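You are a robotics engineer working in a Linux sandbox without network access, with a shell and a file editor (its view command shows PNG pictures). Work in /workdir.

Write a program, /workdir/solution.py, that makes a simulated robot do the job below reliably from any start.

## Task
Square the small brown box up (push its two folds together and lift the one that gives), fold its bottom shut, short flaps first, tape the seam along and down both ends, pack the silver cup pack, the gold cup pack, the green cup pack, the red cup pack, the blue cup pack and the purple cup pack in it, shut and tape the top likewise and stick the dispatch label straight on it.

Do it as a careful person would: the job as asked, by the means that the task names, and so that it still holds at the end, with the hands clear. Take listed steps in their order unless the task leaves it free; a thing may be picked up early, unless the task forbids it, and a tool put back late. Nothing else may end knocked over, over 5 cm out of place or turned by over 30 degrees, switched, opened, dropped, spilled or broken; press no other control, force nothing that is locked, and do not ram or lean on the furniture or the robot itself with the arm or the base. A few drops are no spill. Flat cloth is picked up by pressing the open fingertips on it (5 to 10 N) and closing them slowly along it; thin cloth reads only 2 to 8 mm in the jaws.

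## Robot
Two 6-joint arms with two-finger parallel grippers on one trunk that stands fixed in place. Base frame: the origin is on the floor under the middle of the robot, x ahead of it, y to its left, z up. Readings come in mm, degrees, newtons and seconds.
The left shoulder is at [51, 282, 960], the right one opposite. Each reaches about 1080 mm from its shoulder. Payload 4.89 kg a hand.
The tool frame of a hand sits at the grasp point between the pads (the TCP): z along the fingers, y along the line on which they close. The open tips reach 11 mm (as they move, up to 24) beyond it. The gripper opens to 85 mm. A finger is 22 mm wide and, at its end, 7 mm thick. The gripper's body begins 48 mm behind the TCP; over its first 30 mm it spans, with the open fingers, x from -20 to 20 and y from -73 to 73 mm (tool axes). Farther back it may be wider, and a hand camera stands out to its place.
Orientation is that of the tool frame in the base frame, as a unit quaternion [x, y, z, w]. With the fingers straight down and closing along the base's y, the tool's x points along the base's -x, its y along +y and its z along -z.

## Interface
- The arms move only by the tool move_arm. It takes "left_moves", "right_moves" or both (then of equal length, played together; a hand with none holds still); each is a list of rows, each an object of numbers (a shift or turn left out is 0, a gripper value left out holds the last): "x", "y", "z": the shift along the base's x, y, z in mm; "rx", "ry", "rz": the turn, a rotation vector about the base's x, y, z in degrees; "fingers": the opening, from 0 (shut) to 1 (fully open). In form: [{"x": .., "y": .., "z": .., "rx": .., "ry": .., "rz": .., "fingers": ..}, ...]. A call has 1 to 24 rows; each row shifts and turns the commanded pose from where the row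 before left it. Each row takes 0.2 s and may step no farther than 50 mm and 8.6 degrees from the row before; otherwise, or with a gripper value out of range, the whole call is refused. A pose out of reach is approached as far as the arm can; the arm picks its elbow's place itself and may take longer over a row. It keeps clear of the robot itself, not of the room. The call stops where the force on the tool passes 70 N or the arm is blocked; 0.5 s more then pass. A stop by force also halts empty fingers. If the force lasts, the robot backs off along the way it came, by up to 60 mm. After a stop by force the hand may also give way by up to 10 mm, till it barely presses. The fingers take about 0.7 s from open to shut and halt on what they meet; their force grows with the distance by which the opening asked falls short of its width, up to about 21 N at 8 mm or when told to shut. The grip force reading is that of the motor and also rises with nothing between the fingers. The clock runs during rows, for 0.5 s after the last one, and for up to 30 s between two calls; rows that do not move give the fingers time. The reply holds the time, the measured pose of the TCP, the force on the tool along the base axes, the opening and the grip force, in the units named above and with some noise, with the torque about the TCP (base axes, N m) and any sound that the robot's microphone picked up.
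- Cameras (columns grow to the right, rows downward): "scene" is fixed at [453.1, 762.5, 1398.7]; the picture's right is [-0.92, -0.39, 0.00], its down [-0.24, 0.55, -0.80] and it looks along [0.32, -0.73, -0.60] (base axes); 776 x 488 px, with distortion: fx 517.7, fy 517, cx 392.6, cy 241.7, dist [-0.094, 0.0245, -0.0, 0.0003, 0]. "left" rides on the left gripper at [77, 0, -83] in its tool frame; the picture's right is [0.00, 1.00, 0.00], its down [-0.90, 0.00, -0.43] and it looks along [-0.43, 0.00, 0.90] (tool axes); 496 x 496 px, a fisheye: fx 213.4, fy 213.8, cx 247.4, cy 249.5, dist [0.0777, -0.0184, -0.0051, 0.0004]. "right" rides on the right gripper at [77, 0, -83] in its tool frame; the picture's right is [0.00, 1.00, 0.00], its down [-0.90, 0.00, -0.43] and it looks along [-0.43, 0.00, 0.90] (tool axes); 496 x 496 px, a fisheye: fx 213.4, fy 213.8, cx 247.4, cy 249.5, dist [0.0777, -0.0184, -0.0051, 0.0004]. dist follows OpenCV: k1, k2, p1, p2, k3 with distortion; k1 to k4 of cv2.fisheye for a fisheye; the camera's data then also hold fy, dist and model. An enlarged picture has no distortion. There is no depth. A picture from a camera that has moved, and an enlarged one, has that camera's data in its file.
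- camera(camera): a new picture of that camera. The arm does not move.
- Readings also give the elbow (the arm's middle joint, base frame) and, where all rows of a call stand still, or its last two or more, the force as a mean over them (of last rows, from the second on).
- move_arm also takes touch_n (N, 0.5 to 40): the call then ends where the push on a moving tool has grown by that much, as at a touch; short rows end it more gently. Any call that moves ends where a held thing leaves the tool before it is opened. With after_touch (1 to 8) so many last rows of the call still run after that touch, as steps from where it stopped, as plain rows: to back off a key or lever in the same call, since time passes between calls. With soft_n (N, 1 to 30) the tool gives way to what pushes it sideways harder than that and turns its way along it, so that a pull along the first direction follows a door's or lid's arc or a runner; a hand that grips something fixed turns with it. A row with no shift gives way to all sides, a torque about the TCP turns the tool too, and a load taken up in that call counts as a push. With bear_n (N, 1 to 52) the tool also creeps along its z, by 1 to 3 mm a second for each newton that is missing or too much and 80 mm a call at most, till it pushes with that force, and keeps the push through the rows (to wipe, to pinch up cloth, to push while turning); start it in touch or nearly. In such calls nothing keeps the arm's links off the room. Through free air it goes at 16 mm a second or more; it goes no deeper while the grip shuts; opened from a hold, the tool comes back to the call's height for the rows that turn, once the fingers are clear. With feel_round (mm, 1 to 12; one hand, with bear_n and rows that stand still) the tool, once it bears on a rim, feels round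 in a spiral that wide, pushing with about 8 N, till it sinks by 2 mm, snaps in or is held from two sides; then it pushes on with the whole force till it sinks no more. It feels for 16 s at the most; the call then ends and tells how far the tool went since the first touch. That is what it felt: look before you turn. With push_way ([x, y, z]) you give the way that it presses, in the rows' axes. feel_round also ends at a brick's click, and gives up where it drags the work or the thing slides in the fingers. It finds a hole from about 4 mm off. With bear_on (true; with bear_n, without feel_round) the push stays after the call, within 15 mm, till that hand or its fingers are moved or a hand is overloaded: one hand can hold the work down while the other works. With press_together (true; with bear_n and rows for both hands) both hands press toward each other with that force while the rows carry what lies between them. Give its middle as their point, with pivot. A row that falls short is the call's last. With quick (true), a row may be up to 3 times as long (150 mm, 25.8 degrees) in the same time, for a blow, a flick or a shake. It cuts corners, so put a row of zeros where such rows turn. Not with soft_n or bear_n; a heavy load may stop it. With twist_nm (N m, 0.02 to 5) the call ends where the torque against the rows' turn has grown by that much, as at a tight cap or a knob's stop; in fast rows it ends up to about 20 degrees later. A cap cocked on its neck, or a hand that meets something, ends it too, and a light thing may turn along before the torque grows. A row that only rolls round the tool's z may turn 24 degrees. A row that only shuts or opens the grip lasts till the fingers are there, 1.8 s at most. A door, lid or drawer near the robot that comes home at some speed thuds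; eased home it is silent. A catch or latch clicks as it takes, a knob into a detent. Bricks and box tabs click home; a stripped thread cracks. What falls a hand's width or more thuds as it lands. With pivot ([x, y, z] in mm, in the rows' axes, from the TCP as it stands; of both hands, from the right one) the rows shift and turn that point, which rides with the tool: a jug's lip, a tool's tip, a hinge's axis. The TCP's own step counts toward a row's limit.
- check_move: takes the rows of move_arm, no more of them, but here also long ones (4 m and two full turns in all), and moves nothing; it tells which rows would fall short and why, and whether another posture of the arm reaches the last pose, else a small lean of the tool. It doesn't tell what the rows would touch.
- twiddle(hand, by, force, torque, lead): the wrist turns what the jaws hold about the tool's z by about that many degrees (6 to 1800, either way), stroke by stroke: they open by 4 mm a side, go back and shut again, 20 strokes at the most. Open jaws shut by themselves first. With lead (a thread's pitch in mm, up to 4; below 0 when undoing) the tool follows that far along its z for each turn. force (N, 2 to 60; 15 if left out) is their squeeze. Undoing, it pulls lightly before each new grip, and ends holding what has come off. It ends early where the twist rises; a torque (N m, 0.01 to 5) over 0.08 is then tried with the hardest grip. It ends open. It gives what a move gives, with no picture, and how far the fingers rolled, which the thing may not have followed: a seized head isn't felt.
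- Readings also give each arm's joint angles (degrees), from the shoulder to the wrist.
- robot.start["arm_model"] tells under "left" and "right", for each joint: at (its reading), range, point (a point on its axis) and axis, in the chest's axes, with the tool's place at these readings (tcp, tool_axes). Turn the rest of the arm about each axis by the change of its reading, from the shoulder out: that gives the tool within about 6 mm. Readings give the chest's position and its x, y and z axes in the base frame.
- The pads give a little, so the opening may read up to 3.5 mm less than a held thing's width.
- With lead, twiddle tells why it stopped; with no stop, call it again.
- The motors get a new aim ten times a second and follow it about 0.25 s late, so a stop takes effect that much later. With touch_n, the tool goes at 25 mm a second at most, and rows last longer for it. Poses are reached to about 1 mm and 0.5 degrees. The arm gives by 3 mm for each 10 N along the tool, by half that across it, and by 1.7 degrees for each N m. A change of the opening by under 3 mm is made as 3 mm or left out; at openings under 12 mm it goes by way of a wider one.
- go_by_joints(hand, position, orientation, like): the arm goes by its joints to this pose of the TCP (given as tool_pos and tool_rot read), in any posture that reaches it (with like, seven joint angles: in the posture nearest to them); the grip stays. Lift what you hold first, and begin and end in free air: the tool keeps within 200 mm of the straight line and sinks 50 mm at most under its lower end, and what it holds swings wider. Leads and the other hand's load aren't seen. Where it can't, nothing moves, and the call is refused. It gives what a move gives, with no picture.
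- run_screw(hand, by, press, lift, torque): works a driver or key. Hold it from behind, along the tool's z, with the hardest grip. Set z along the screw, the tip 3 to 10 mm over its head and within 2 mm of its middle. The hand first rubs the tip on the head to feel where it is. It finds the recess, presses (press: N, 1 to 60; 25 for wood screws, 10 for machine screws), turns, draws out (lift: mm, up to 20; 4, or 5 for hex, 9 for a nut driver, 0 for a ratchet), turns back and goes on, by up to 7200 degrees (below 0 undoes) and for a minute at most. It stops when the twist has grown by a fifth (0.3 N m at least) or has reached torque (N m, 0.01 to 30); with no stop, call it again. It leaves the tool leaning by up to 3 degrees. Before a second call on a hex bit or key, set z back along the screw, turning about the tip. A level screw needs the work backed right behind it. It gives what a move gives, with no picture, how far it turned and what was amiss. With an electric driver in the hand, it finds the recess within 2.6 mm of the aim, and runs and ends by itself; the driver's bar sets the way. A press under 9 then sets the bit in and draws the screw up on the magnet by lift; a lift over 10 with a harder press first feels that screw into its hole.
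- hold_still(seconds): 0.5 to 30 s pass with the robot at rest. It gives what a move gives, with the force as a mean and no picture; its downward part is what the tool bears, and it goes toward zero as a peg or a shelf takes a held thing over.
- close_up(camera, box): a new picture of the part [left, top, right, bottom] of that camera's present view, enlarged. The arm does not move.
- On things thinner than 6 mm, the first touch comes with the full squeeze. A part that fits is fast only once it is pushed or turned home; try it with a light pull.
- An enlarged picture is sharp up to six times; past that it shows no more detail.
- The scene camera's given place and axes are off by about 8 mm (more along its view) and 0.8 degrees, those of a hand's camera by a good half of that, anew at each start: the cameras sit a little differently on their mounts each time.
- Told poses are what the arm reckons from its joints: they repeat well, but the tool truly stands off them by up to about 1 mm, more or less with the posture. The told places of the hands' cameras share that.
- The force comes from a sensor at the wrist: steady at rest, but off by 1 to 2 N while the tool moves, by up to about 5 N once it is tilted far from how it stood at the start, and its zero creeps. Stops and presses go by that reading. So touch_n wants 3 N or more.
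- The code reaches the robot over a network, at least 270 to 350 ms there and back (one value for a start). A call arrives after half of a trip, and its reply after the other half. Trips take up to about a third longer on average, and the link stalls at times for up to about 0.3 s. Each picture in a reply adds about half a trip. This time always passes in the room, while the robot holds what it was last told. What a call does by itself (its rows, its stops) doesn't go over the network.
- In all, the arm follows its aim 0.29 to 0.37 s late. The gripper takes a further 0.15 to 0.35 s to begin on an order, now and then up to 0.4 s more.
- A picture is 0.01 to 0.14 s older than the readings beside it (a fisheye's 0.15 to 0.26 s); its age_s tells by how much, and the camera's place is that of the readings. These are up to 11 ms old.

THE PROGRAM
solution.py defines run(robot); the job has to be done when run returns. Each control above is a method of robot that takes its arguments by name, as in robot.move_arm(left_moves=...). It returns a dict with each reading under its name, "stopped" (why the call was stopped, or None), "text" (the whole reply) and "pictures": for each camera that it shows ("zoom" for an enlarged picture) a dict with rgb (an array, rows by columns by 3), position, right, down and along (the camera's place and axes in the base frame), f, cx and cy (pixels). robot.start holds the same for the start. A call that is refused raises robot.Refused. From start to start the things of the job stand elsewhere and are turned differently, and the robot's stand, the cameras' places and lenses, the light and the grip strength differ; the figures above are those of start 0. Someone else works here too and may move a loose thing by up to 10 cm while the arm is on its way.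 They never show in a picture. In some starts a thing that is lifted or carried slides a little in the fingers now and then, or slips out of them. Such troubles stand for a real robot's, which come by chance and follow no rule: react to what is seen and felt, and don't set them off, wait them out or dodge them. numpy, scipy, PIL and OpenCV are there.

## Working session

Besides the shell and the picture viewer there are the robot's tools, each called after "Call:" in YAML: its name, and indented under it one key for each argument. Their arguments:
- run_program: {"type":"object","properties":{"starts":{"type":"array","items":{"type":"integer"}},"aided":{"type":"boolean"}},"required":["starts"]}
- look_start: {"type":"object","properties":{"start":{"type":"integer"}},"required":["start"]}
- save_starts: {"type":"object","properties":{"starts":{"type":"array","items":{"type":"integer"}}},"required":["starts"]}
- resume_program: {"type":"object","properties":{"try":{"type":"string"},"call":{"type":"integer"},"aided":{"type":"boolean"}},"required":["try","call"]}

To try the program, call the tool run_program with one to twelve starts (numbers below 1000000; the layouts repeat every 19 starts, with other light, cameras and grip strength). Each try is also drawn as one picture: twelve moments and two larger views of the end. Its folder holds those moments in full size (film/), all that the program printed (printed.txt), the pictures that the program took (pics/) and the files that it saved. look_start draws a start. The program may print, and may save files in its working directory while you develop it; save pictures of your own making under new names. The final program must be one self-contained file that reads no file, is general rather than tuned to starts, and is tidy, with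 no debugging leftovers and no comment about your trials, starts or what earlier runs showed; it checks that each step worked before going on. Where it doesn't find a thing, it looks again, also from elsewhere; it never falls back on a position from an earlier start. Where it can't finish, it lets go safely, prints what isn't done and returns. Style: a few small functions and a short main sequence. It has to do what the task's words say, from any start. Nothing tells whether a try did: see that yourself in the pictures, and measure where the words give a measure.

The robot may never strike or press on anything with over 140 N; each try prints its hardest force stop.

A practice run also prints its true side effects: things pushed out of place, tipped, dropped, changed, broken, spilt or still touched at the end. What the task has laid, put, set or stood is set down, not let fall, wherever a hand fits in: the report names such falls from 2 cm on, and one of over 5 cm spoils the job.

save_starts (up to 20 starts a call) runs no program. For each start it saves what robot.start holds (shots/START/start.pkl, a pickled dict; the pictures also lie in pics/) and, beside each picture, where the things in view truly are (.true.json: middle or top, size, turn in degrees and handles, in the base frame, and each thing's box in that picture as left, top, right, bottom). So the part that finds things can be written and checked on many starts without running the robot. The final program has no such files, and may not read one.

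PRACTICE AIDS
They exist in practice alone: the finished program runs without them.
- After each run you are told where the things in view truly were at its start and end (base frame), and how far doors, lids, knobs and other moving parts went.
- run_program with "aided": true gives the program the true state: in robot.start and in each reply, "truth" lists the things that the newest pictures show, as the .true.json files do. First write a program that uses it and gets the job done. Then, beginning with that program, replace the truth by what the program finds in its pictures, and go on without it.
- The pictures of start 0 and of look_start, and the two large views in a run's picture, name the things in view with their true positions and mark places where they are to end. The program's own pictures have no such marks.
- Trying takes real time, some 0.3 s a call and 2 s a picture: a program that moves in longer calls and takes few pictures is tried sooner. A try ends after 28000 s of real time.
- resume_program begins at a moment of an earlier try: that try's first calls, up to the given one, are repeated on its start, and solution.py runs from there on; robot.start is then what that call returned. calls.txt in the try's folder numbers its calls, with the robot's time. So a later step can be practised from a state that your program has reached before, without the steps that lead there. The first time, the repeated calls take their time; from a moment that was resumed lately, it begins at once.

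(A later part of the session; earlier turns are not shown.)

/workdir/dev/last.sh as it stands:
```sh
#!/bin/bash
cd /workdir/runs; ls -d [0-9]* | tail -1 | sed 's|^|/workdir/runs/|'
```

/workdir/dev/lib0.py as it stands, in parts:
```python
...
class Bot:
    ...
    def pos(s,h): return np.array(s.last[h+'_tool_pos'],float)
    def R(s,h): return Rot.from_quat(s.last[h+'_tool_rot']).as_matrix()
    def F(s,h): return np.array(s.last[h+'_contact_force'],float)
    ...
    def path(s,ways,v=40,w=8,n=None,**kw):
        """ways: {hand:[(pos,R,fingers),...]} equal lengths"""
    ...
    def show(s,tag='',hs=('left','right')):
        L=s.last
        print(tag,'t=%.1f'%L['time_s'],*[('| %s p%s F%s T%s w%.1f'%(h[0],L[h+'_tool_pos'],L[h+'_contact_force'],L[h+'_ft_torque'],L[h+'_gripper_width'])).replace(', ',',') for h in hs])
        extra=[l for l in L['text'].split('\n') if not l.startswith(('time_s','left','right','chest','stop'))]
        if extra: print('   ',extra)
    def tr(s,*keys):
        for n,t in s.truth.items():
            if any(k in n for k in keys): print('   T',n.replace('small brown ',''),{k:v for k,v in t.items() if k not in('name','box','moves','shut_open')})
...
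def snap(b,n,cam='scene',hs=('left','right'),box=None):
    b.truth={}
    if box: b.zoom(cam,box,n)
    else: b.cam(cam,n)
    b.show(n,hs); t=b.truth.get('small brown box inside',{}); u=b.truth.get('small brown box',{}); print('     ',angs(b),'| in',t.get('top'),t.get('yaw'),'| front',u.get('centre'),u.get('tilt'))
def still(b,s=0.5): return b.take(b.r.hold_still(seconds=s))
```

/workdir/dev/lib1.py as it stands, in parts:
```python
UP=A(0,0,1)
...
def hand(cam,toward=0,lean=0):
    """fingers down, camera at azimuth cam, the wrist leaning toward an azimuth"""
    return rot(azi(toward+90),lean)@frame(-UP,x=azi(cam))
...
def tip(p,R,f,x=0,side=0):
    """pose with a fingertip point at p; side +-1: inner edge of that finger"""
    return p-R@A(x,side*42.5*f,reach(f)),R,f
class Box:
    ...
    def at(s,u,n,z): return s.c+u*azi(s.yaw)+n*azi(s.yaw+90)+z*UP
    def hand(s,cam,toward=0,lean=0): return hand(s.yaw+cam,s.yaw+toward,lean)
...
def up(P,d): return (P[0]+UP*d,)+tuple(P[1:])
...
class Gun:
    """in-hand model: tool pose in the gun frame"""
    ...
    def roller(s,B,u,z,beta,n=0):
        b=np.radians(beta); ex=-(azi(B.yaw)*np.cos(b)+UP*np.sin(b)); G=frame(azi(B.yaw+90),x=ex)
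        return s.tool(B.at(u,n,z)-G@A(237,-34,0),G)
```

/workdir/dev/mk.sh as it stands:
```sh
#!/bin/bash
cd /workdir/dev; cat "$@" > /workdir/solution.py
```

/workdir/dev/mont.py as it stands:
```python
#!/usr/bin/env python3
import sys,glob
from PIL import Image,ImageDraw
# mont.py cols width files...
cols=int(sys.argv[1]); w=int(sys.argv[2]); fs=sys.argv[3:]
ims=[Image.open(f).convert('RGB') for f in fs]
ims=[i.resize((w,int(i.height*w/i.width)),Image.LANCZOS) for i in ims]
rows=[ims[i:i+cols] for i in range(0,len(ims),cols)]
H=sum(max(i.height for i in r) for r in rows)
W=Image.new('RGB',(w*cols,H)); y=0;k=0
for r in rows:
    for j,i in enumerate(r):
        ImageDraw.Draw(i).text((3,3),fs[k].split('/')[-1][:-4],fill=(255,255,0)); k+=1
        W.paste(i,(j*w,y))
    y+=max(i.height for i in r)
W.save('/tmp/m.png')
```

Call:
resume_program:
  try: "015_start20"
  call: 119
  aided: true

```text
start 20: the program ran to its end; ended at 290 s after 43 calls; force stops 0; side effects: cups tape gun is still touched; picture: runs/016_start20/film.png
truly, at the start (base frame, mm): small brown box middle [765.0, 290.0, 742.0], turned -90.0 degrees; silver cup pack middle [615.0, -101.0, 774.0], turned -43.0 degrees; small brown box inside top [720.0, 290.0, 833.0], turned -90.0 degrees; gold cup pack middle [734.0, -74.0, 774.0], turned -174.0 degrees; green cup pack middle [830.0, -95.0, 774.0], turned -81.0 degrees; red cup pack middle [652.0, -217.0, 774.0], turned -124.0 degrees; blue cup pack middle [813.0, -228.0, 774.0], turned 87.0 degrees; purple cup pack middle [910.0, -250.0, 774.0], turned -121.0 degrees; dispatch label middle [940.0, -130.0, 815.0], turned -90.0 degrees; small brown box back bottom flap middle [669.0, 110.0, 752.0], turned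 to 0.0 degrees (shut 90.0, open 0.0); small brown box front bottom flap middle [669.0, 290.0, 742.0], turned to 0.0 degrees (shut 90.0, open 0.0); small brown box left bottom flap middle [673.0, 330.0, 749.0], turned to 0.0 degrees (shut 90.0, open 0.0); small brown box right bottom flap middle [673.0, 70.0, 745.0], turned to -0.0 degrees (shut 90.0, open 0.0); small brown box back wall middle [765.0, 110.0, 752.0], turned to 178.0 degrees (shut 90.0, open 0.0); label feeder middle [966.0, -130.0, 777.0], turned -90.0 degrees; small brown box left wall middle [765.0, 330.0, 749.0], turned to 2.0 degrees (shut 90.0, open 0.0)
truly, at the end (base frame, mm): small brown box middle [868.0, 315.0, 889.0], turned 178.0 degrees; silver cup pack middle [615.0, -101.0, 774.0], turned -43.0 degrees; small brown box inside top [861.0, 224.0, 934.0], turned 178.0 degrees; green cup pack middle [830.0, -95.0, 774.0], turned -81.0 degrees; red tape gun middle [814.0, 196.0, 1064.0], turned 174.0 degrees; small brown box back bottom flap middle [865.0, 177.0, 940.0], turned to 90.4 degrees (shut 90.0, open 0.0); small brown box front bottom flap middle [862.0, 270.0, 940.0], turned to 90.0 degrees (shut 90.0, open 0.0); small brown box right bottom flap middle [778.0, 228.0, 927.0], turned to 91.0 degrees (shut 90.0, open 0.0); small brown box right wall middle [737.0, 228.0, 877.0], turned to 92.0 degrees (shut 90.0, open 0.0); small brown box back wall middle [868.0, 132.0, 890.0], turned to 88.0 degrees (shut 90.0, open 0.0); small brown box right top flap middle [746.0, 228.0, 785.0], turned to -0.0 degrees (shut 90.0, open 0.0); small brown box back top flap middle [877.0, 119.0, 796.0], turned to -15.4 degrees (shut 90.0, open 0.0); small brown box front top flap middle [877.0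, 302.0, 795.0], turned to 16.5 degrees (shut 90.0, open 0.0); small brown box left top flap middle [1007.0, 219.0, 810.0], turned to 1.4 degrees (shut 90.0, open 0.0); carton leaflet middle [1104.0, 225.0, 873.0], turned -90.0 degrees; label feeder middle [966.0, -130.0, 777.0], turned -90.0 degrees
truly, parts that move: small brown box back bottom flap turns from 90 (shut) to 0 (open) degrees: 0 at the start, 0 to 90.4 on the way, 90.4 at the end; small brown box front bottom flap turns from 90 (shut) to 0 (open) degrees: 0 at the start, 0 to 90.3 on the way, 90 at the end; small brown box left bottom flap turns from 90 (shut) to 0 (open) degrees: 0 at the start, 0 to 90.6 on the way, 90.6 at the end; small brown box right bottom flap turns from 90 (shut) to 0 (open) degrees: -0 at the start, -0 to 91 on the way, 91 at the end; small brown box back wall turns from 90 (shut) to 0 (open) degrees: 178 at the start, 88 to 178 on the way, 88 at the end; small brown box left wall turns from 90 (shut) to 0 (open) degrees: 2 at the start, 2 to 92 on the way, 92 at the end; small brown box right wall turns from 90 (shut) to 0 (open) degrees: 89.5 at the start, 89.1 to 92 on the way, 92 at the end; small brown box back top flap turns from 90 (shut) to 0 (open) degrees: 1.2 at the start, -15.4 to 1.6 on the way, -15.4 at the end
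```

```bash
cd /workdir; R=$(dev/last.sh); cut -c1-230 $R/log.txt; dev/mont.py 4 340 $R/t{1,2,3,4,5,6,7,8,9,10,11,12}.png
```

```text
t0 t=223.4 | l p[470.8,68.8,1041.0] F[1.6,-0.8,-3.5] T[0.1,0.15,-0.08] w22.0
      bbf=90.3 bw=90.8 fbf=90.3 lbf=90.0 ltf=0.0 lw=89.2 rbf=90.0 rw=89.2 | in [703.0, 150.0, 926.0] -160.0 | front [671.0, 236.0, 881.0] 90
       red tape gun {'centre': [471.0, 64.0, 994.0], 'yaw': 17.0, 'tilt': 91, 'foot_top_z': [828.0, 1160.0], 'handles': [[456.0, 60.0, 1088.0]]}
t1 t=227.2 | l p[479.8,72.1,1041.2] F[-1.7,-1.9,-2.9] T[-0.13,0.8,-0.25] w22.0
      bbf=90.3 bw=90.8 fbf=90.3 lbf=90.0 ltf=0.0 lw=89.2 rbf=90.0 rw=89.2 | in [703.0, 150.0, 926.0] -160.0 | front [671.0, 236.0, 881.0] 90
       red tape gun {'centre': [479.0, 66.0, 994.0], 'yaw': 17.0, 'tilt': 91, 'foot_top_z': [828.0, 1159.0], 'handles': [[466.0, 64.0, 1088.0]]}
t2 t=231.8 | l p[480.6,71.7,1085.1] F[-1.0,-1.5,-4.2] T[-0.13,0.83,-0.27] w22.0
      bbf=90.3 bw=90.8 fbf=90.3 lbf=90.0 ltf=0.0 lw=89.2 rbf=90.0 rw=89.2 | in [703.0, 150.0, 926.0] -160.0 | front [671.0, 236.0, 881.0] 90
       red tape gun {'centre': [479.0, 66.0, 1038.0], 'yaw': 17.0, 'tilt': 91, 'foot_top_z': [872.0, 1203.0], 'handles': [[467.0, 63.0, 1132.0]]}
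t3 t=238.4 | l p[521.8,86.7,1118.9] F[-11.2,-6.2,17.3] T[-0.88,1.41,-0.55] w24.8
      bbf=90.3 bw=90.5 fbf=90.3 ftf=0.1 lbf=90.0 lw=89.5 rbf=90.2 rw=89.5 | in [704.0, 150.0, 926.0] -160.0 | front [672.0, 236.0, 881.0] 90
       red tape gun {'centre': [512.0, 77.0, 1074.0], 'yaw': 9.0, 'tilt': 92, 'foot_top_z': [914.0, 1234.0], 'handles': [[517.0, 82.0, 1169.0]]}
STOP stopped in row 4 (right hand): the held thing left the tool; the commanded pose is now the measured one
t4 t=243.0 | l p[527.2,88.9,1110.0] F[2.3,-0.5,-3.2] T[0.14,0.2,-0.18] w22.0 | r p[731.0,163.3,974.6] F[-2.4,-3.5,1.1] T[0.31,-0.28,-0.06] w84.8
      bbf=90.2 bw=90.4 fbf=90.2 ftf=0.1 lbf=90.0 lw=89.6 rbf=90.0 rw=89.6 | in [754.0, 167.0, 926.0] -159.0 | front [720.0, 252.0, 881.0] 90
STOP stopped in row 7 (right hand): the force on the tool changed by as much as was asked; the commanded pose now l
t5 t=254.5 | l p[686.2,146.1,1128.3] F[2.2,-1.0,-3.5] T[0.16,0.07,-0.18] w22.0
      bbf=90.2 bw=90.9 fbf=90.2 ftf=0.1 lbf=89.9 ltf=0.0 lw=89.1 rbf=89.9 rtf=-0.0 rw=89.1 | in [843.0, 169.0, 926.0] -171.0 | front [829.0, 260.0, 881.0] 90
       red tape gun {'centre': [667.0, 134.0, 1086.0], 'yaw': -149.0, 'tilt': 91, 'foot_top_z': [928.0, 1245.0], 'handles': [[691.0, 144.0, 1178.0]]}
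t6 t=260.9 | l p[874.2,216.1,1118.9] F[2.5,-1.0,1.6] T[0.03,0.41,-0.34] w22.9
      bbf=90.1 bw=88.0 fbf=90.0 lbf=89.8 lw=92.0 rbf=89.8 rtf=-0.0 rw=92.0 | in [877.0, 197.0, 926.0] 178.0 | front [881.0, 289.0, 881.0] 90
       red tape gun {'centre': [839.0, 201.0, 1092.0], 'yaw': -169.0, 'tilt': 86, 'foot_top_z': [928.0, 1257.0], 'handles': [[902.0, 216.0, 1162.0]]}
t7 t=266.9 | l p[906.0,227.9,1102.0] F[5.8,-1.0,17.2] T[-0.47,1.53,-0.36] w24.5
      bbf=90.3 bw=88.0 fbf=90.0 ftf=0.2 lbf=90.0 ltf=4.3 lw=92.0 rbf=90.0 rtf=-0.0 rw=92.0 | in [877.0, 197.0, 926.0] 178.0 | front [881.0, 289.0, 881.0] 90
       red tape gun {'centre': [867.0, 211.0, 1083.0], 'yaw': -167.0, 'tilt': 85, 'foot_top_z': [927.0, 1240.0], 'handles': [[942.0, 230.0, 1139.0]]}
t8 t=271.5 | l p[905.4,227.4,1056.4] F[5.4,-1.9,17.0] T[-0.48,2.62,-0.26] w33.7
      bbf=90.3 bw=88.0 fbf=90.0 ftf=0.2 lbf=90.0 ltf=4.3 lw=92.0 rbf=90.3 rtf=-0.0 rw=92.0 | in [877.0, 197.0, 926.0] 178.0 | front [880.0, 289.0, 882.0] 90
       red tape gun {'centre': [865.0, 211.0, 1054.0], 'yaw': -171.0, 'tilt': 75, 'foot_top_z': [925.0, 1183.0], 'handles': [[954.0, 230.0, 1080.0]]}
t9 t=276.3 | l p[859.9,210.6,1071.2] F[0.8,-2.6,18.3] T[-0.28,3.15,-0.1] w37.6
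      bbf=90.3 bw=88.0 fbf=90.0 ftf=2.7 lbf=90.1 ltf=1.5 lw=92.0 rbf=90.4 rtf=-0.0 rw=92.0 | in [847.0, 202.0, 943.0] 178.0 | front [857.0, 293.0, 899.0] 90
       red tape gun {'centre': [818.0, 196.0, 1062.0], 'yaw': -177.0, 'tilt': 69, 'foot_top_z': [922.0, 1202.0], 'handles': [[905.0, 208.0, 1098.0]]}
t10 t=280.6 | l p[831.2,200.0,1076.7] F[-1.9,-2.4,21.5] T[-0.32,3.55,-0.05] w40.3
      bbf=90.3 bw=88.0 fbf=90.0 ftf=5.5 lbf=90.1 ltf=1.4 lw=92.0 rbf=90.5 rtf=-0.0 rw=92.0 | in None None | front [845.0, 298.0, 907.0] 90
       red tape gun {'centre': [789.0, 187.0, 1062.0], 'yaw': 177.0, 'tilt': 65, 'foot_top_z': [917.0, 1208.0], 'handles': [[874.0, 193.0, 1106.0]]}
t11 t=284.6 | l p[807.3,191.4,1091.0] F[-5.2,-1.0,37.4] T[0.84,5.04,-0.06] w41.6
      bbf=90.4 bw=88.0 fbf=90.0 ftf=14.2 lbf=90.2 ltf=1.4 lw=92.0 rbf=90.9 rtf=-0.0 rw=92.0 | in [832.0, 220.0, 948.0] 178.0 | front [846.0, 312.0, 905.0] 90
       red tape gun {'centre': [768.0, 182.0, 1068.0], 'yaw': 169.0, 'tilt': 61, 'foot_top_z': [914.0, 1222.0], 'handles': [[844.0, 178.0, 1124.0]]}
t12 t=289.6 | l p[855.9,208.1,1080.6] F[0.6,-6.2,31.4] T[-0.25,4.19,0.44] w41.6
      bbf=90.4 btf=-15.4 bw=88.0 fbf=90.0 ftf=16.5 lbf=90.6 lw=92.0 rbf=91.0 rtf=-0.0 rw=92.0 | in [861.0, 224.0, 934.0] 178.0 | front [868.0, 315.0, 889.0] 90
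       red tape gun {'centre': [814.0, 196.0, 1064.0], 'yaw': 174.0, 'tilt': 62, 'foot_top_z': [918.0, 1210.0], 'handles': [[897.0, 198.0, 1109.0]]}
```

View /tmp/m.png

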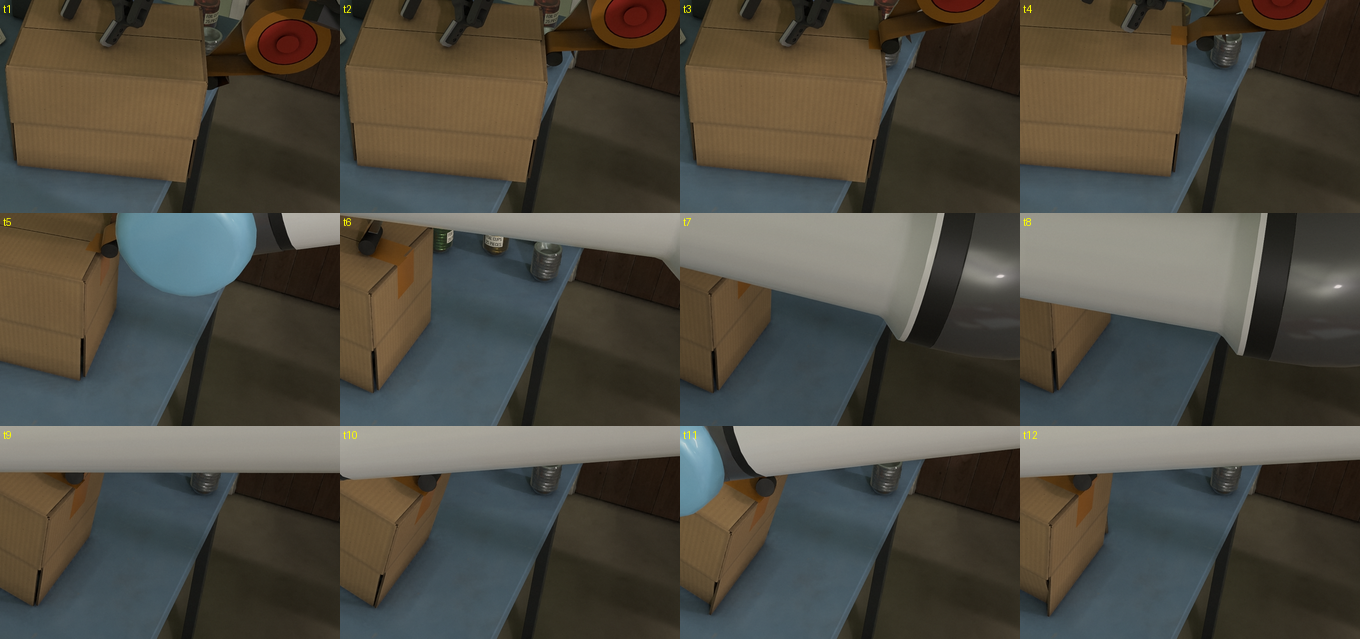

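```bash
cd /workdir/dev
cat > e13.py <<'E'
MOCK_START={'left':Gun().roller(Box(703,150,932,20),-175,-55,110),'right':([731,163,947],hand(-115,-115,35))}
def run(robot):
    b=Bot(robot); B=Box(703,150,932,20); g=Gun()
    b.cmd['right']=(b.pos('right')-UP*8,b.R('right'))
    def go(n,*W,v=6,pic=True):
        b.path({'left':[g.roller(B,*w) for w in W]},v=v,w=4); still(b)
        if pic: snap(b,n,'right',hs=['left']); b.tr('gun')
        else: b.show(n,['left'])
        if np.linalg.norm(b.F('left'))>20: raise SystemExit
    go('t1',(-150,-55,110),(-139.6,-55,110),(-139.6,4,110),pic=False)
    go('t2',(-139,10,110),(-134,13,110),(-124,12,110),v=4,pic=False)
    go('t3',(-112,9,108),(-100,9,105),v=4)
    RH=B.hand(-125,-125,35)
    b.path({'right':[up(b.cmd['right'],35)]},v=10)
    b.path({'right':[tip(B.at(-10,-58,25),RH,0,x=11)]},n=5); b.path({'right':[tip(B.at(-10,-58,-12),RH,0,x=11)]},v=6,touch_n=22); still(b); b.show()
    go('t5',(0,9,85),v=12)
    go('t6',(120,9,60),v=12)
    go('t7',(130,9,58),(136,9,56),(140,4,55),(140,-8,55),v=4)
    go('t8',(140,-50,55))
    go('t9',(140,-50,70),pic=False)
    go('t10',(142,-50,79),pic=False)
    go('t11',(144,-50,86))
    go('t12',(160,-50,86),pic=False)
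    go('t13',(190,-40,86))
E
./mk.sh lib0.py lib1.py e13.py;  ./py mock.py | cut -c1-230 | grep -c SHORT
```

```text
0
```

Call:
resume_program:
  try: "015_start20"
  call: 119
  aided: true

```text
start 20: the program ran to its end; ended at 266 s after 24 calls; force stops 0; side effects: cups carton back bottom is still touched; cups tape gun is still touched; picture: runs/017_start20/film.png
truly, at the start (base frame, mm): small brown box middle [765.0, 290.0, 742.0], turned -90.0 degrees; silver cup pack middle [615.0, -101.0, 774.0], turned -43.0 degrees; small brown box inside top [720.0, 290.0, 833.0], turned -90.0 degrees; gold cup pack middle [734.0, -74.0, 774.0], turned -174.0 degrees; green cup pack middle [830.0, -95.0, 774.0], turned -81.0 degrees; red cup pack middle [652.0, -217.0, 774.0], turned -124.0 degrees; blue cup pack middle [813.0, -228.0, 774.0], turned 87.0 degrees; purple cup pack middle [910.0, -250.0, 774.0], turned -121.0 degrees; dispatch label middle [940.0, -130.0, 815.0], turned -90.0 degrees; small brown box back bottom flap middle [669.0, 110.0, 752.0], turned to 0.0 degrees (shut 90.0, open 0.0); small brown box front bottom flap middle [669.0, 290.0, 742.0], turned to 0.0 degrees (shut 90.0, open 0.0); small brown box left bottom flap middle [673.0, 330.0, 749.0], turned to 0.0 degrees (shut 90.0, open 0.0); small brown box right bottom flap middle [673.0, 70.0, 745.0], turned to -0.0 degrees (shut 90.0, open 0.0); small brown box back wall middle [765.0, 110.0, 752.0], turned to 178.0 degrees (shut 90.0, open 0.0); label feeder middle [966.0, -130.0, 777.0], turned -90.0 degrees; small brown box left wall middle [765.0, 330.0, 749.0], turned to 2.0 degrees (shut 90.0, open 0.0)
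truly, at the end (base frame, mm): small brown box middle [671.0, 237.0, 881.0], turned -160.0 degrees; small brown box inside top [702.0, 151.0, 926.0], turned -160.0 degrees; green cup pack middle [830.0, -95.0, 774.0], turned -81.0 degrees; purple cup pack middle [910.0, -250.0, 774.0], turned -121.0 degrees; dispatch label middle [940.0, -130.0, 815.0], turned -90.0 degrees; small brown box back bottom flap middle [716.0, 107.0, 932.0], turned to 90.2 degrees (shut 90.0, open 0.0); red tape gun middle [875.0, 215.0, 1050.0], turned -161.0 degrees; small brown box back wall middle [732.0, 64.0, 881.0], turned to 90.8 degrees (shut 90.0, open 0.0); small brown box right bottom flap middle [621.0, 120.0, 928.0], turned to 90.0 degrees (shut 90.0, open 0.0); small brown box front bottom flap middle [686.0, 194.0, 932.0], turned to 90.2 degrees (shut 90.0, open 0.0); small brown box right wall middle [578.0, 105.0, 881.0], turned to 89.2 degrees (shut 90.0, open 0.0); small brown box left wall middle [825.0, 196.0, 881.0], turned to 89.2 degrees (shut 90.0, open 0.0); small brown box back top flap middle [732.0, 64.0, 785.0], turned to 0.5 degrees (shut 90.0, open 0.0); small brown box right top flap middle [577.0, 105.0, 789.0], turned to -0.0 degrees (shut 90.0, open 0.0); small brown box left top flap middle [825.0, 196.0, 789.0], turned to 0.0 degrees (shut 90.0, open 0.0); small brown box front top flap middle [671.0, 236.0, 785.0], turned to 1.3 degrees (shut 90.0, open 0.0)
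truly, parts that move: small brown box back bottom flap turns from 90 (shut) to 0 (open) degrees: 0 at the start, 0 to 90.3 on the way, 90.2 at the end; small brown box front bottom flap turns from 90 (shut) to 0 (open) degrees: 0 at the start, 0 to 90.3 on the way, 90.2 at the end; small brown box left bottom flap turns from 90 (shut) to 0 (open) degrees: 0 at the start, 0 to 96.7 on the way, 96.7 at the end; small brown box right bottom flap turns from 90 (shut) to 0 (open) degrees: -0 at the start, -0 to 90 on the way, 90 at the end; small brown box back wall turns from 90 (shut) to 0 (open) degrees: 178 at the start, 90.8 to 178 on the way, 90.8 at the end; small brown box left wall turns from 90 (shut) to 0 (open) degrees: 2 at the start, 2 to 89.2 on the way, 89.2 at the end; small brown box right wall turns from 90 (shut) to 0 (open) degrees: 89.2 at the start, 89.2 to 89.2 on the way, 89.2 at the end; small brown box back top flap turns from 90 (shut) to 0 (open) degrees: 0.5 at the start, 0.5 to 0.5 on the way, 0.5 at the end
```

```bash
cd /workdir; R=$(dev/last.sh); cut -c1-200 $R/log.txt | sed "s/'size': [^]]*], //; s/'foot_top_z': [^]]*], //"; ls $R/film; dev/mont.py 3 400 $R/t{3,5,7,8,11,13}.png
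```

```text
t1 t=225.8 | l p[480.3,72.3,1100.2] F[-0.2,-1.8,-2.4] T[0.0,0.34,-0.09] w22.0
t2 t=229.5 | l p[494.8,77.6,1109.1] F[1.8,-1.0,-0.5] T[0.25,0.0,-0.13] w22.0
t3 t=233.9 | l p[531.3,91.7,1114.5] F[1.1,-1.8,4.1] T[0.28,-0.37,-0.11] w22.0
      bbf=90.3 bw=90.8 fbf=90.3 lbf=90.0 lw=89.2 rbf=90.0 rw=89.2 | in [703.0, 150.0, 926.0] -160.0 | front [671.0, 236.0, 881.0] 90
   T red tape gun {'centre': [528.0, 86.0, 1067.0], 'yaw': 16.0, 'tilt': 91, 'handles': [[519.0, 84.0, 1162.0]]}
STOP stopped in row 4 (right hand): the held thing left the tool; the commanded pose is now the measured one
STOP stopped in row 7 (right hand): the force on the tool changed by as much as was asked; the commanded pose now l
 t=243.6 | l p[532.2,92.2,1114.5] F[2.0,-1.0,-1.8] T[0.16,-0.02,-0.13] w22.0 | r p[712.3,87.4,959.8] F[-1.8,-3.1,4.9] T[0.22,-0.23,-0.1] w0.0
t5 t=248.6 | l p[685.0,148.5,1132.7] F[1.5,-0.9,2.0] T[0.14,0.07,-0.19] w22.0
      bbf=90.1 bw=90.8 fbf=90.3 lbf=90.0 lw=89.2 rbf=90.0 rw=89.2 | in [703.0, 150.0, 926.0] -160.0 | front [671.0, 236.0, 881.0] 90
   T red tape gun {'centre': [668.0, 137.0, 1090.0], 'yaw': -143.0, 'tilt': 91, 'handles': [[688.0, 146.0, 1182.0]]}
t6 t=254.9 | l p[873.8,217.8,1122.9] F[3.0,-1.3,4.3] T[0.05,0.41,-0.31] w22.0
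      bbf=90.3 bw=90.8 fbf=90.3 lbf=90.0 lw=89.2 rbf=90.0 rw=89.2 | in [703.0, 150.0, 926.0] -160.0 | front [671.0, 236.0, 881.0] 90
   T red tape gun {'centre': [841.0, 201.0, 1094.0], 'yaw': -160.0, 'tilt': 90, 'handles': [[898.0, 222.0, 1167.0]]}
t7 t=260.8 | l p[907.9,229.8,1098.2] F[3.6,-0.5,-3.5] T[0.17,-0.01,-0.43] w22.0
      bbf=90.2 bw=90.8 fbf=90.2 lbf=90.0 lw=89.2 rbf=90.0 rw=89.2 | in [703.0, 150.0, 926.0] -160.0 | front [671.0, 236.0, 881.0] 90
   T red tape gun {'centre': [872.0, 212.0, 1072.0], 'yaw': -161.0, 'tilt': 90, 'handles': [[935.0, 234.0, 1140.0]]}
t8 t=265.1 | l p[910.8,233.1,1075.0] F[20.6,3.7,35.9] T[-0.62,0.6,-0.14] w22.3
      bbf=90.2 bw=90.8 fbf=90.2 lbf=96.7 lw=89.2 rbf=90.0 rw=89.2 | in [702.0, 151.0, 926.0] -160.0 | front [671.0, 237.0, 881.0] 90
   T red tape gun {'centre': [875.0, 215.0, 1050.0], 'yaw': -161.0, 'tilt': 90, 'handles': [[939.0, 238.0, 1117.0]]}
00_219s.png
01_219s.png
02_233s.png
03_233s.png
04_233s.png
05_247s.png
06_247s.png
07_261s.png
08_261s.png
09_261s.png
10_266s.png
11_266s.pngTraceback (most recent call last):
  File "/workdir/dev/mont.py", line 6, in <module>
    ims=[Image.open(f).convert('RGB') for f in fs]
         ~~~~~~~~~~^^^
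    fp = builtins.open(filename, "rb")
FileNotFoundError: [Errno 2] No such file or directory: '/workdir/runs/017_start20/t11.png'
```

View /tmp/m.png

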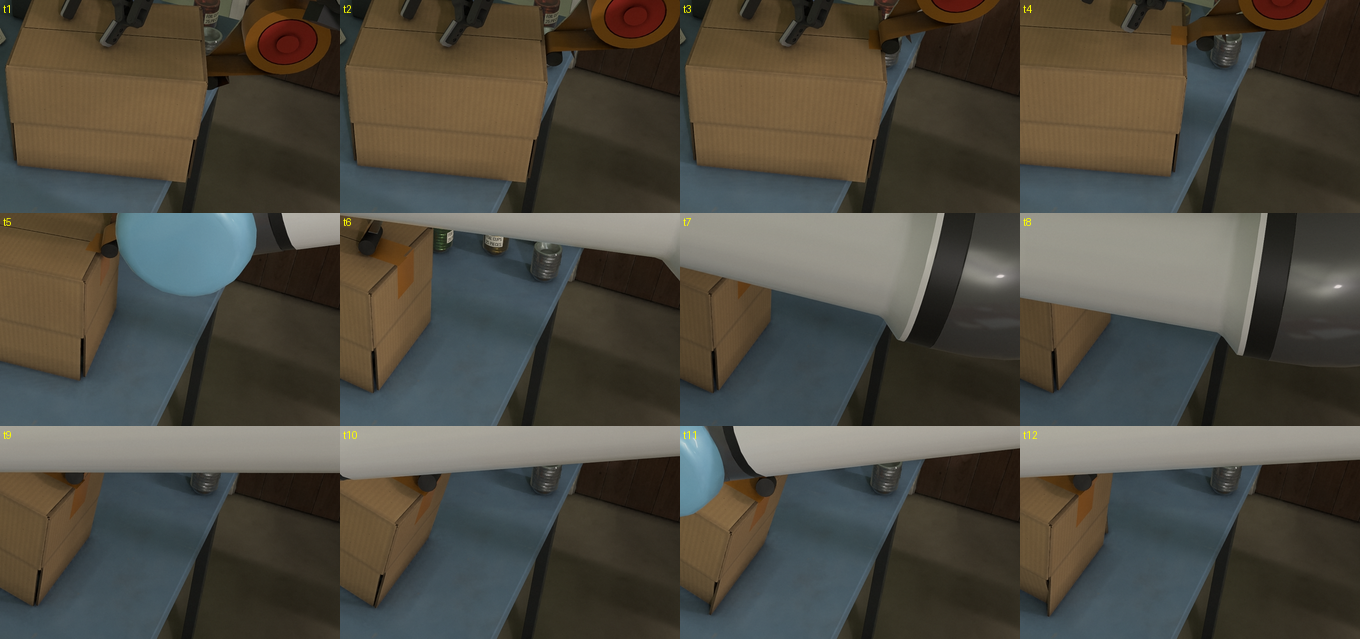

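```bash
cd /workdir; ls; ls dev runs
```

```text
dev
pics
runs
shots
solution.py
start0
dev:
e1.py
e10.py
e11.py
e12.py
e13.py
e2.py
e3.py
e4.py
e5.py
e6.py
e7.py
e8.py
e9.py
kin.py
last.sh
lay.py
lib0.py
lib1.py
mk.sh
mock.py
mont.py
py
vis.py

runs:
002_start1
003_start1
004_start1
005_start1
006_start1
007_start1
008_start20
009_start20
010_start20
011_start20
012_start20
013_start20
014_start20
015_start20
016_start20
017_start20
```

```bash
cd /workdir/dev; cat lib0.py lib1.py; cat e13.py
```

```text
import numpy as np, json, pickle, cv2
from PIL import Image
from scipy.spatial.transform import Rotation as Rot
LOG=open('log.txt','w')
def print(*a):
    LOG.write(' '.join(str(x) for x in a)+'\n'); LOG.flush()
np.set_printoptions(precision=1,suppress=True)
A=lambda *a: np.array(a,float)
def unit(v):
    v=np.asarray(v,float); return v/np.linalg.norm(v)
def frame(z,y=None,x=None):
    z=unit(z)
    if y is not None:
        y=np.asarray(y,float); y=unit(y-z*(y@z)); x=np.cross(y,z)
    else:
        x=np.asarray(x,float); x=unit(x-z*(x@z)); y=np.cross(z,x)
    return np.column_stack([x,y,z])
def rot(ax,deg): return Rot.from_rotvec(unit(ax)*np.radians(deg)).as_matrix()
DOWN=frame([0,0,-1],y=[0,1,0])
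class Bot:
    def __init__(s,robot):
        s.r=robot; s.last=robot.start; s.cmd={}; s.truth={}
        for h in('left','right'): s.sync(h)
        s.take(robot.start)
    def take(s,r):
        if 'left_tool_pos' in r: s.last=r
        for t in r.get('truth',[]) or []: s.truth[t['name']]=t
        return r
    def pos(s,h): return np.array(s.last[h+'_tool_pos'],float)
    def R(s,h): return Rot.from_quat(s.last[h+'_tool_rot']).as_matrix()
    def F(s,h): return np.array(s.last[h+'_contact_force'],float)
    def sync(s,h): s.cmd[h]=(s.pos(h),s.R(h))
    def path(s,ways,v=40,w=8,n=None,**kw):
        """ways: {hand:[(pos,R,fingers),...]} equal lengths"""
        hs=list(ways); rows={h:[] for h in hs}; cur={h:s.cmd[h] for h in hs}
        for i in range(len(ways[hs[0]])):
            seg={}; k=1
            for h in hs:
                p,R,f=(list(ways[h][i])+[None,None])[:3]
                p=cur[h][0] if p is None else np.asarray(p,float); R=cur[h][1] if R is None else R
                d=p-cur[h][0]; rv=Rot.from_matrix(R@cur[h][1].T).as_rotvec(degrees=True)
                k=max(k,int(np.ceil(np.linalg.norm(d)/v-1e-6)),int(np.ceil(np.linalg.norm(rv)/w-1e-6)))
                seg[h]=(d,rv,f); cur[h]=(p,R)
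            if n: k=max(k,n)
            for h in hs:
                d,rv,f=seg[h]
                row=dict(zip(('x','y','z','rx','ry','rz'),map(float,np.r_[d,rv]/k)))
                if f is not None: row['fingers']=float(f)
                rows[h]+=[dict(row) for _ in range(k)]
        N=len(rows[hs[0]]); per=int(np.ceil(N/np.ceil(N/24)))
        for i in range(0,N,per):
            r=s.take(s.r.move_arm(**{h+'_moves':rows[h][i:i+per] for h in hs},**kw))
            if r['stopped']:
                print('STOP',r['stopped'][:110])
                if 'left the tool' in r['stopped'] and not kw:
                    for h in hs: s.sync(h)
                    return s.path({h:ways[h][-1:] for h in hs},v,w)
                for h in hs: s.sync(h)
                return r
        s.cmd.update(cur)
        if any(k in kw for k in('bear_n','soft_n')):
            for h in hs: s.sync(h)
        return r
    def go(s,h,p=None,R=None,f=None,**kw): return s.path({h:[(p,R,f)]},**kw)
    def by(s,h,d,**kw): return s.go(h,s.cmd[h][0]+np.asarray(d,float),**kw)
    def grip(s,h,f): return s.take(s.r.move_arm(**{h+'_moves':[dict(fingers=float(f))]}))
    def joints(s,h,p,R,like=None):
        kw={} if like is None else dict(like=list(map(float,like)))
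        r=s.take(s.r.go_by_joints(hand=h,position=[float(x) for x in p],orientation=[float(x) for x in Rot.from_matrix(R).as_quat()],**kw)); s.sync(h); return r
    def cam(s,c,name=None):
        r=s.take(s.r.camera(camera=c)); p=r['pictures'][c]
        if name: savepic(p,name)
        return p
    def zoom(s,c,box,name=None):
        r=s.take(s.r.close_up(camera=c,box=[int(x) for x in box])); p=r['pictures']['zoom']
        if name: savepic(p,name)
        return p
    def show(s,tag='',hs=('left','right')):
        L=s.last
        print(tag,'t=%.1f'%L['time_s'],*[('| %s p%s F%s T%s w%.1f'%(h[0],L[h+'_tool_pos'],L[h+'_contact_force'],L[h+'_ft_torque'],L[h+'_gripper_width'])).replace(', ',',') for h in hs])
        extra=[l for l in L['text'].split('\n') if not l.startswith(('time_s','left','right','chest','stop'))]
        if extra: print('   ',extra)
    def tr(s,*keys):
        for n,t in s.truth.items():
            if any(k in n for k in keys): print('   T',n.replace('small brown ',''),{k:v for k,v in t.items() if k not in('name','box','moves','shut_open')})
def savepic(p,name):
    Image.fromarray(np.asarray(p['rgb'])).save(name+'.png')
    json.dump({k:(v.tolist() if hasattr(v,'tolist') else v) for k,v in p.items() if k!='rgb'},open(name+'.json','w'))
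CAM=A(77,0,-83); CAMDIR=unit([-0.43,0,0.90])
def cam_pose(eye,target,right):
    """tool pose for the camera at eye looking at target, picture right along 'right'"""
    al=unit(np.asarray(target,float)-eye); y=np.asarray(right,float); y=unit(y-al*(y@al))
    C=np.column_stack([y,np.cross(al,y),al])
    Ct=np.column_stack([A(0,1,0),np.cross(CAMDIR,A(0,1,0)),CAMDIR])
    R=C@Ct.T
    return np.asarray(eye,float)-R@CAM,R

def angs(b):
    return ' '.join('%s=%.1f'%(''.join(w[0] for w in n.split()[3:]),t['now']) for n,t in sorted(b.truth.items()) if 'now' in t)
def snap(b,n,cam='scene',hs=('left','right'),box=None):
    b.truth={}
    if box: b.zoom(cam,box,n)
    else: b.cam(cam,n)
    b.show(n,hs); t=b.truth.get('small brown box inside',{}); u=b.truth.get('small brown box',{}); print('     ',angs(b),'| in',t.get('top'),t.get('yaw'),'| front',u.get('centre'),u.get('tilt'))
def still(b,s=0.5): return b.take(b.r.hold_still(seconds=s))
UP=A(0,0,1)
def azi(a): return A(np.cos(np.radians(a)),np.sin(np.radians(a)),0)
def hand(cam,toward=0,lean=0):
    """fingers down, camera at azimuth cam, the wrist leaning toward an azimuth"""
    return rot(azi(toward+90),lean)@frame(-UP,x=azi(cam))
def reach(f): return 11+13*np.sqrt(1-f*f)
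def tip(p,R,f,x=0,side=0):
    """pose with a fingertip point at p; side +-1: inner edge of that finger"""
    return p-R@A(x,side*42.5*f,reach(f)),R,f
class Box:
    def __init__(s,x,y,z,yaw): s.c=A(x,y,z); s.yaw=yaw
    def at(s,u,n,z): return s.c+u*azi(s.yaw)+n*azi(s.yaw+90)+z*UP
    def hand(s,cam,toward=0,lean=0): return hand(s.yaw+cam,s.yaw+toward,lean)
def arc(half,r,a):
    a=np.radians(a); return half-r*np.sin(a)+3.6*np.cos(a),r*np.cos(a)+3.6*np.sin(a)
def back(P,d): return (P[0]-P[1][:,2]*d,)+tuple(P[1:])
def up(P,d): return (P[0]+UP*d,)+tuple(P[1:])
def touch(p,normal,R,f,side=0):
    """pose whose fingertip rests on the plane through p"""
    half=3.5 if side else 7+42.5*f
    c=p+normal*(11*abs(R[:,0]@normal)+half*abs(R[:,1]@normal))
    return c-R@A(0,side*(42.5*f+3.5),reach(f)),R,f
def flap(B,way,a,r,R,f,along=0,off=-2,side=0):
    """way: azimuth of the wall in the box's frame"""
    short=way in(0,180); o=azi(B.yaw+way); a=np.radians(a); nrm=o*np.cos(a)+UP*np.sin(a)
    p=B.c+o*(130 if short else 90)-UP*4*short+r*(UP*np.cos(a)-o*np.sin(a))+nrm*(3.6+off)+along*azi(B.yaw+(90 if short else 0))
    return touch(p,nrm,R,f,side)
spiral=lambda a:float(np.interp(a,[0,60,90,160],[78,56,52,45]))
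class Gun:
    """in-hand model: tool pose in the gun frame"""
    def __init__(s,gx=50,t=60,gz=3):
        t=np.radians(t); s.p=A(gx,0,gz); s.R=frame([np.cos(t),0,-np.sin(t)],x=[-1,0,0])
    def tool(s,O,G): return O+G@s.p,G@s.R
    def roller(s,B,u,z,beta,n=0):
        b=np.radians(beta); ex=-(azi(B.yaw)*np.cos(b)+UP*np.sin(b)); G=frame(azi(B.yaw+90),x=ex)
        return s.tool(B.at(u,n,z)-G@A(237,-34,0),G)
MOCK_START={'left':Gun().roller(Box(703,150,932,20),-175,-55,110),'right':([731,163,947],hand(-115,-115,35))}
def run(robot):
    b=Bot(robot); B=Box(703,150,932,20); g=Gun()
    b.cmd['right']=(b.pos('right')-UP*8,b.R('right'))
    def go(n,*W,v=6,pic=True):
        b.path({'left':[g.roller(B,*w) for w in W]},v=v,w=4); still(b)
        if pic: snap(b,n,'right',hs=['left']); b.tr('gun')
        else: b.show(n,['left'])
        if np.linalg.norm(b.F('left'))>20: raise SystemExit
    go('t1',(-150,-55,110),(-139.6,-55,110),(-139.6,4,110),pic=False)
    go('t2',(-139,10,110),(-134,13,110),(-124,12,110),v=4,pic=False)
    go('t3',(-112,9,108),(-100,9,105),v=4)
    RH=B.hand(-125,-125,35)
    b.path({'right':[up(b.cmd['right'],35)]},v=10)
    b.path({'right':[tip(B.at(-10,-58,25),RH,0,x=11)]},n=5); b.path({'right':[tip(B.at(-10,-58,-12),RH,0,x=11)]},v=6,touch_n=22); still(b); b.show()
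    go('t5',(0,9,85),v=12)
    go('t6',(120,9,60),v=12)
    go('t7',(130,9,58),(136,9,56),(140,4,55),(140,-8,55),v=4)
    go('t8',(140,-50,55))
    go('t9',(140,-50,70),pic=False)
    go('t10',(142,-50,79),pic=False)
    go('t11',(144,-50,86))
    go('t12',(160,-50,86),pic=False)
    go('t13',(190,-40,86))
```

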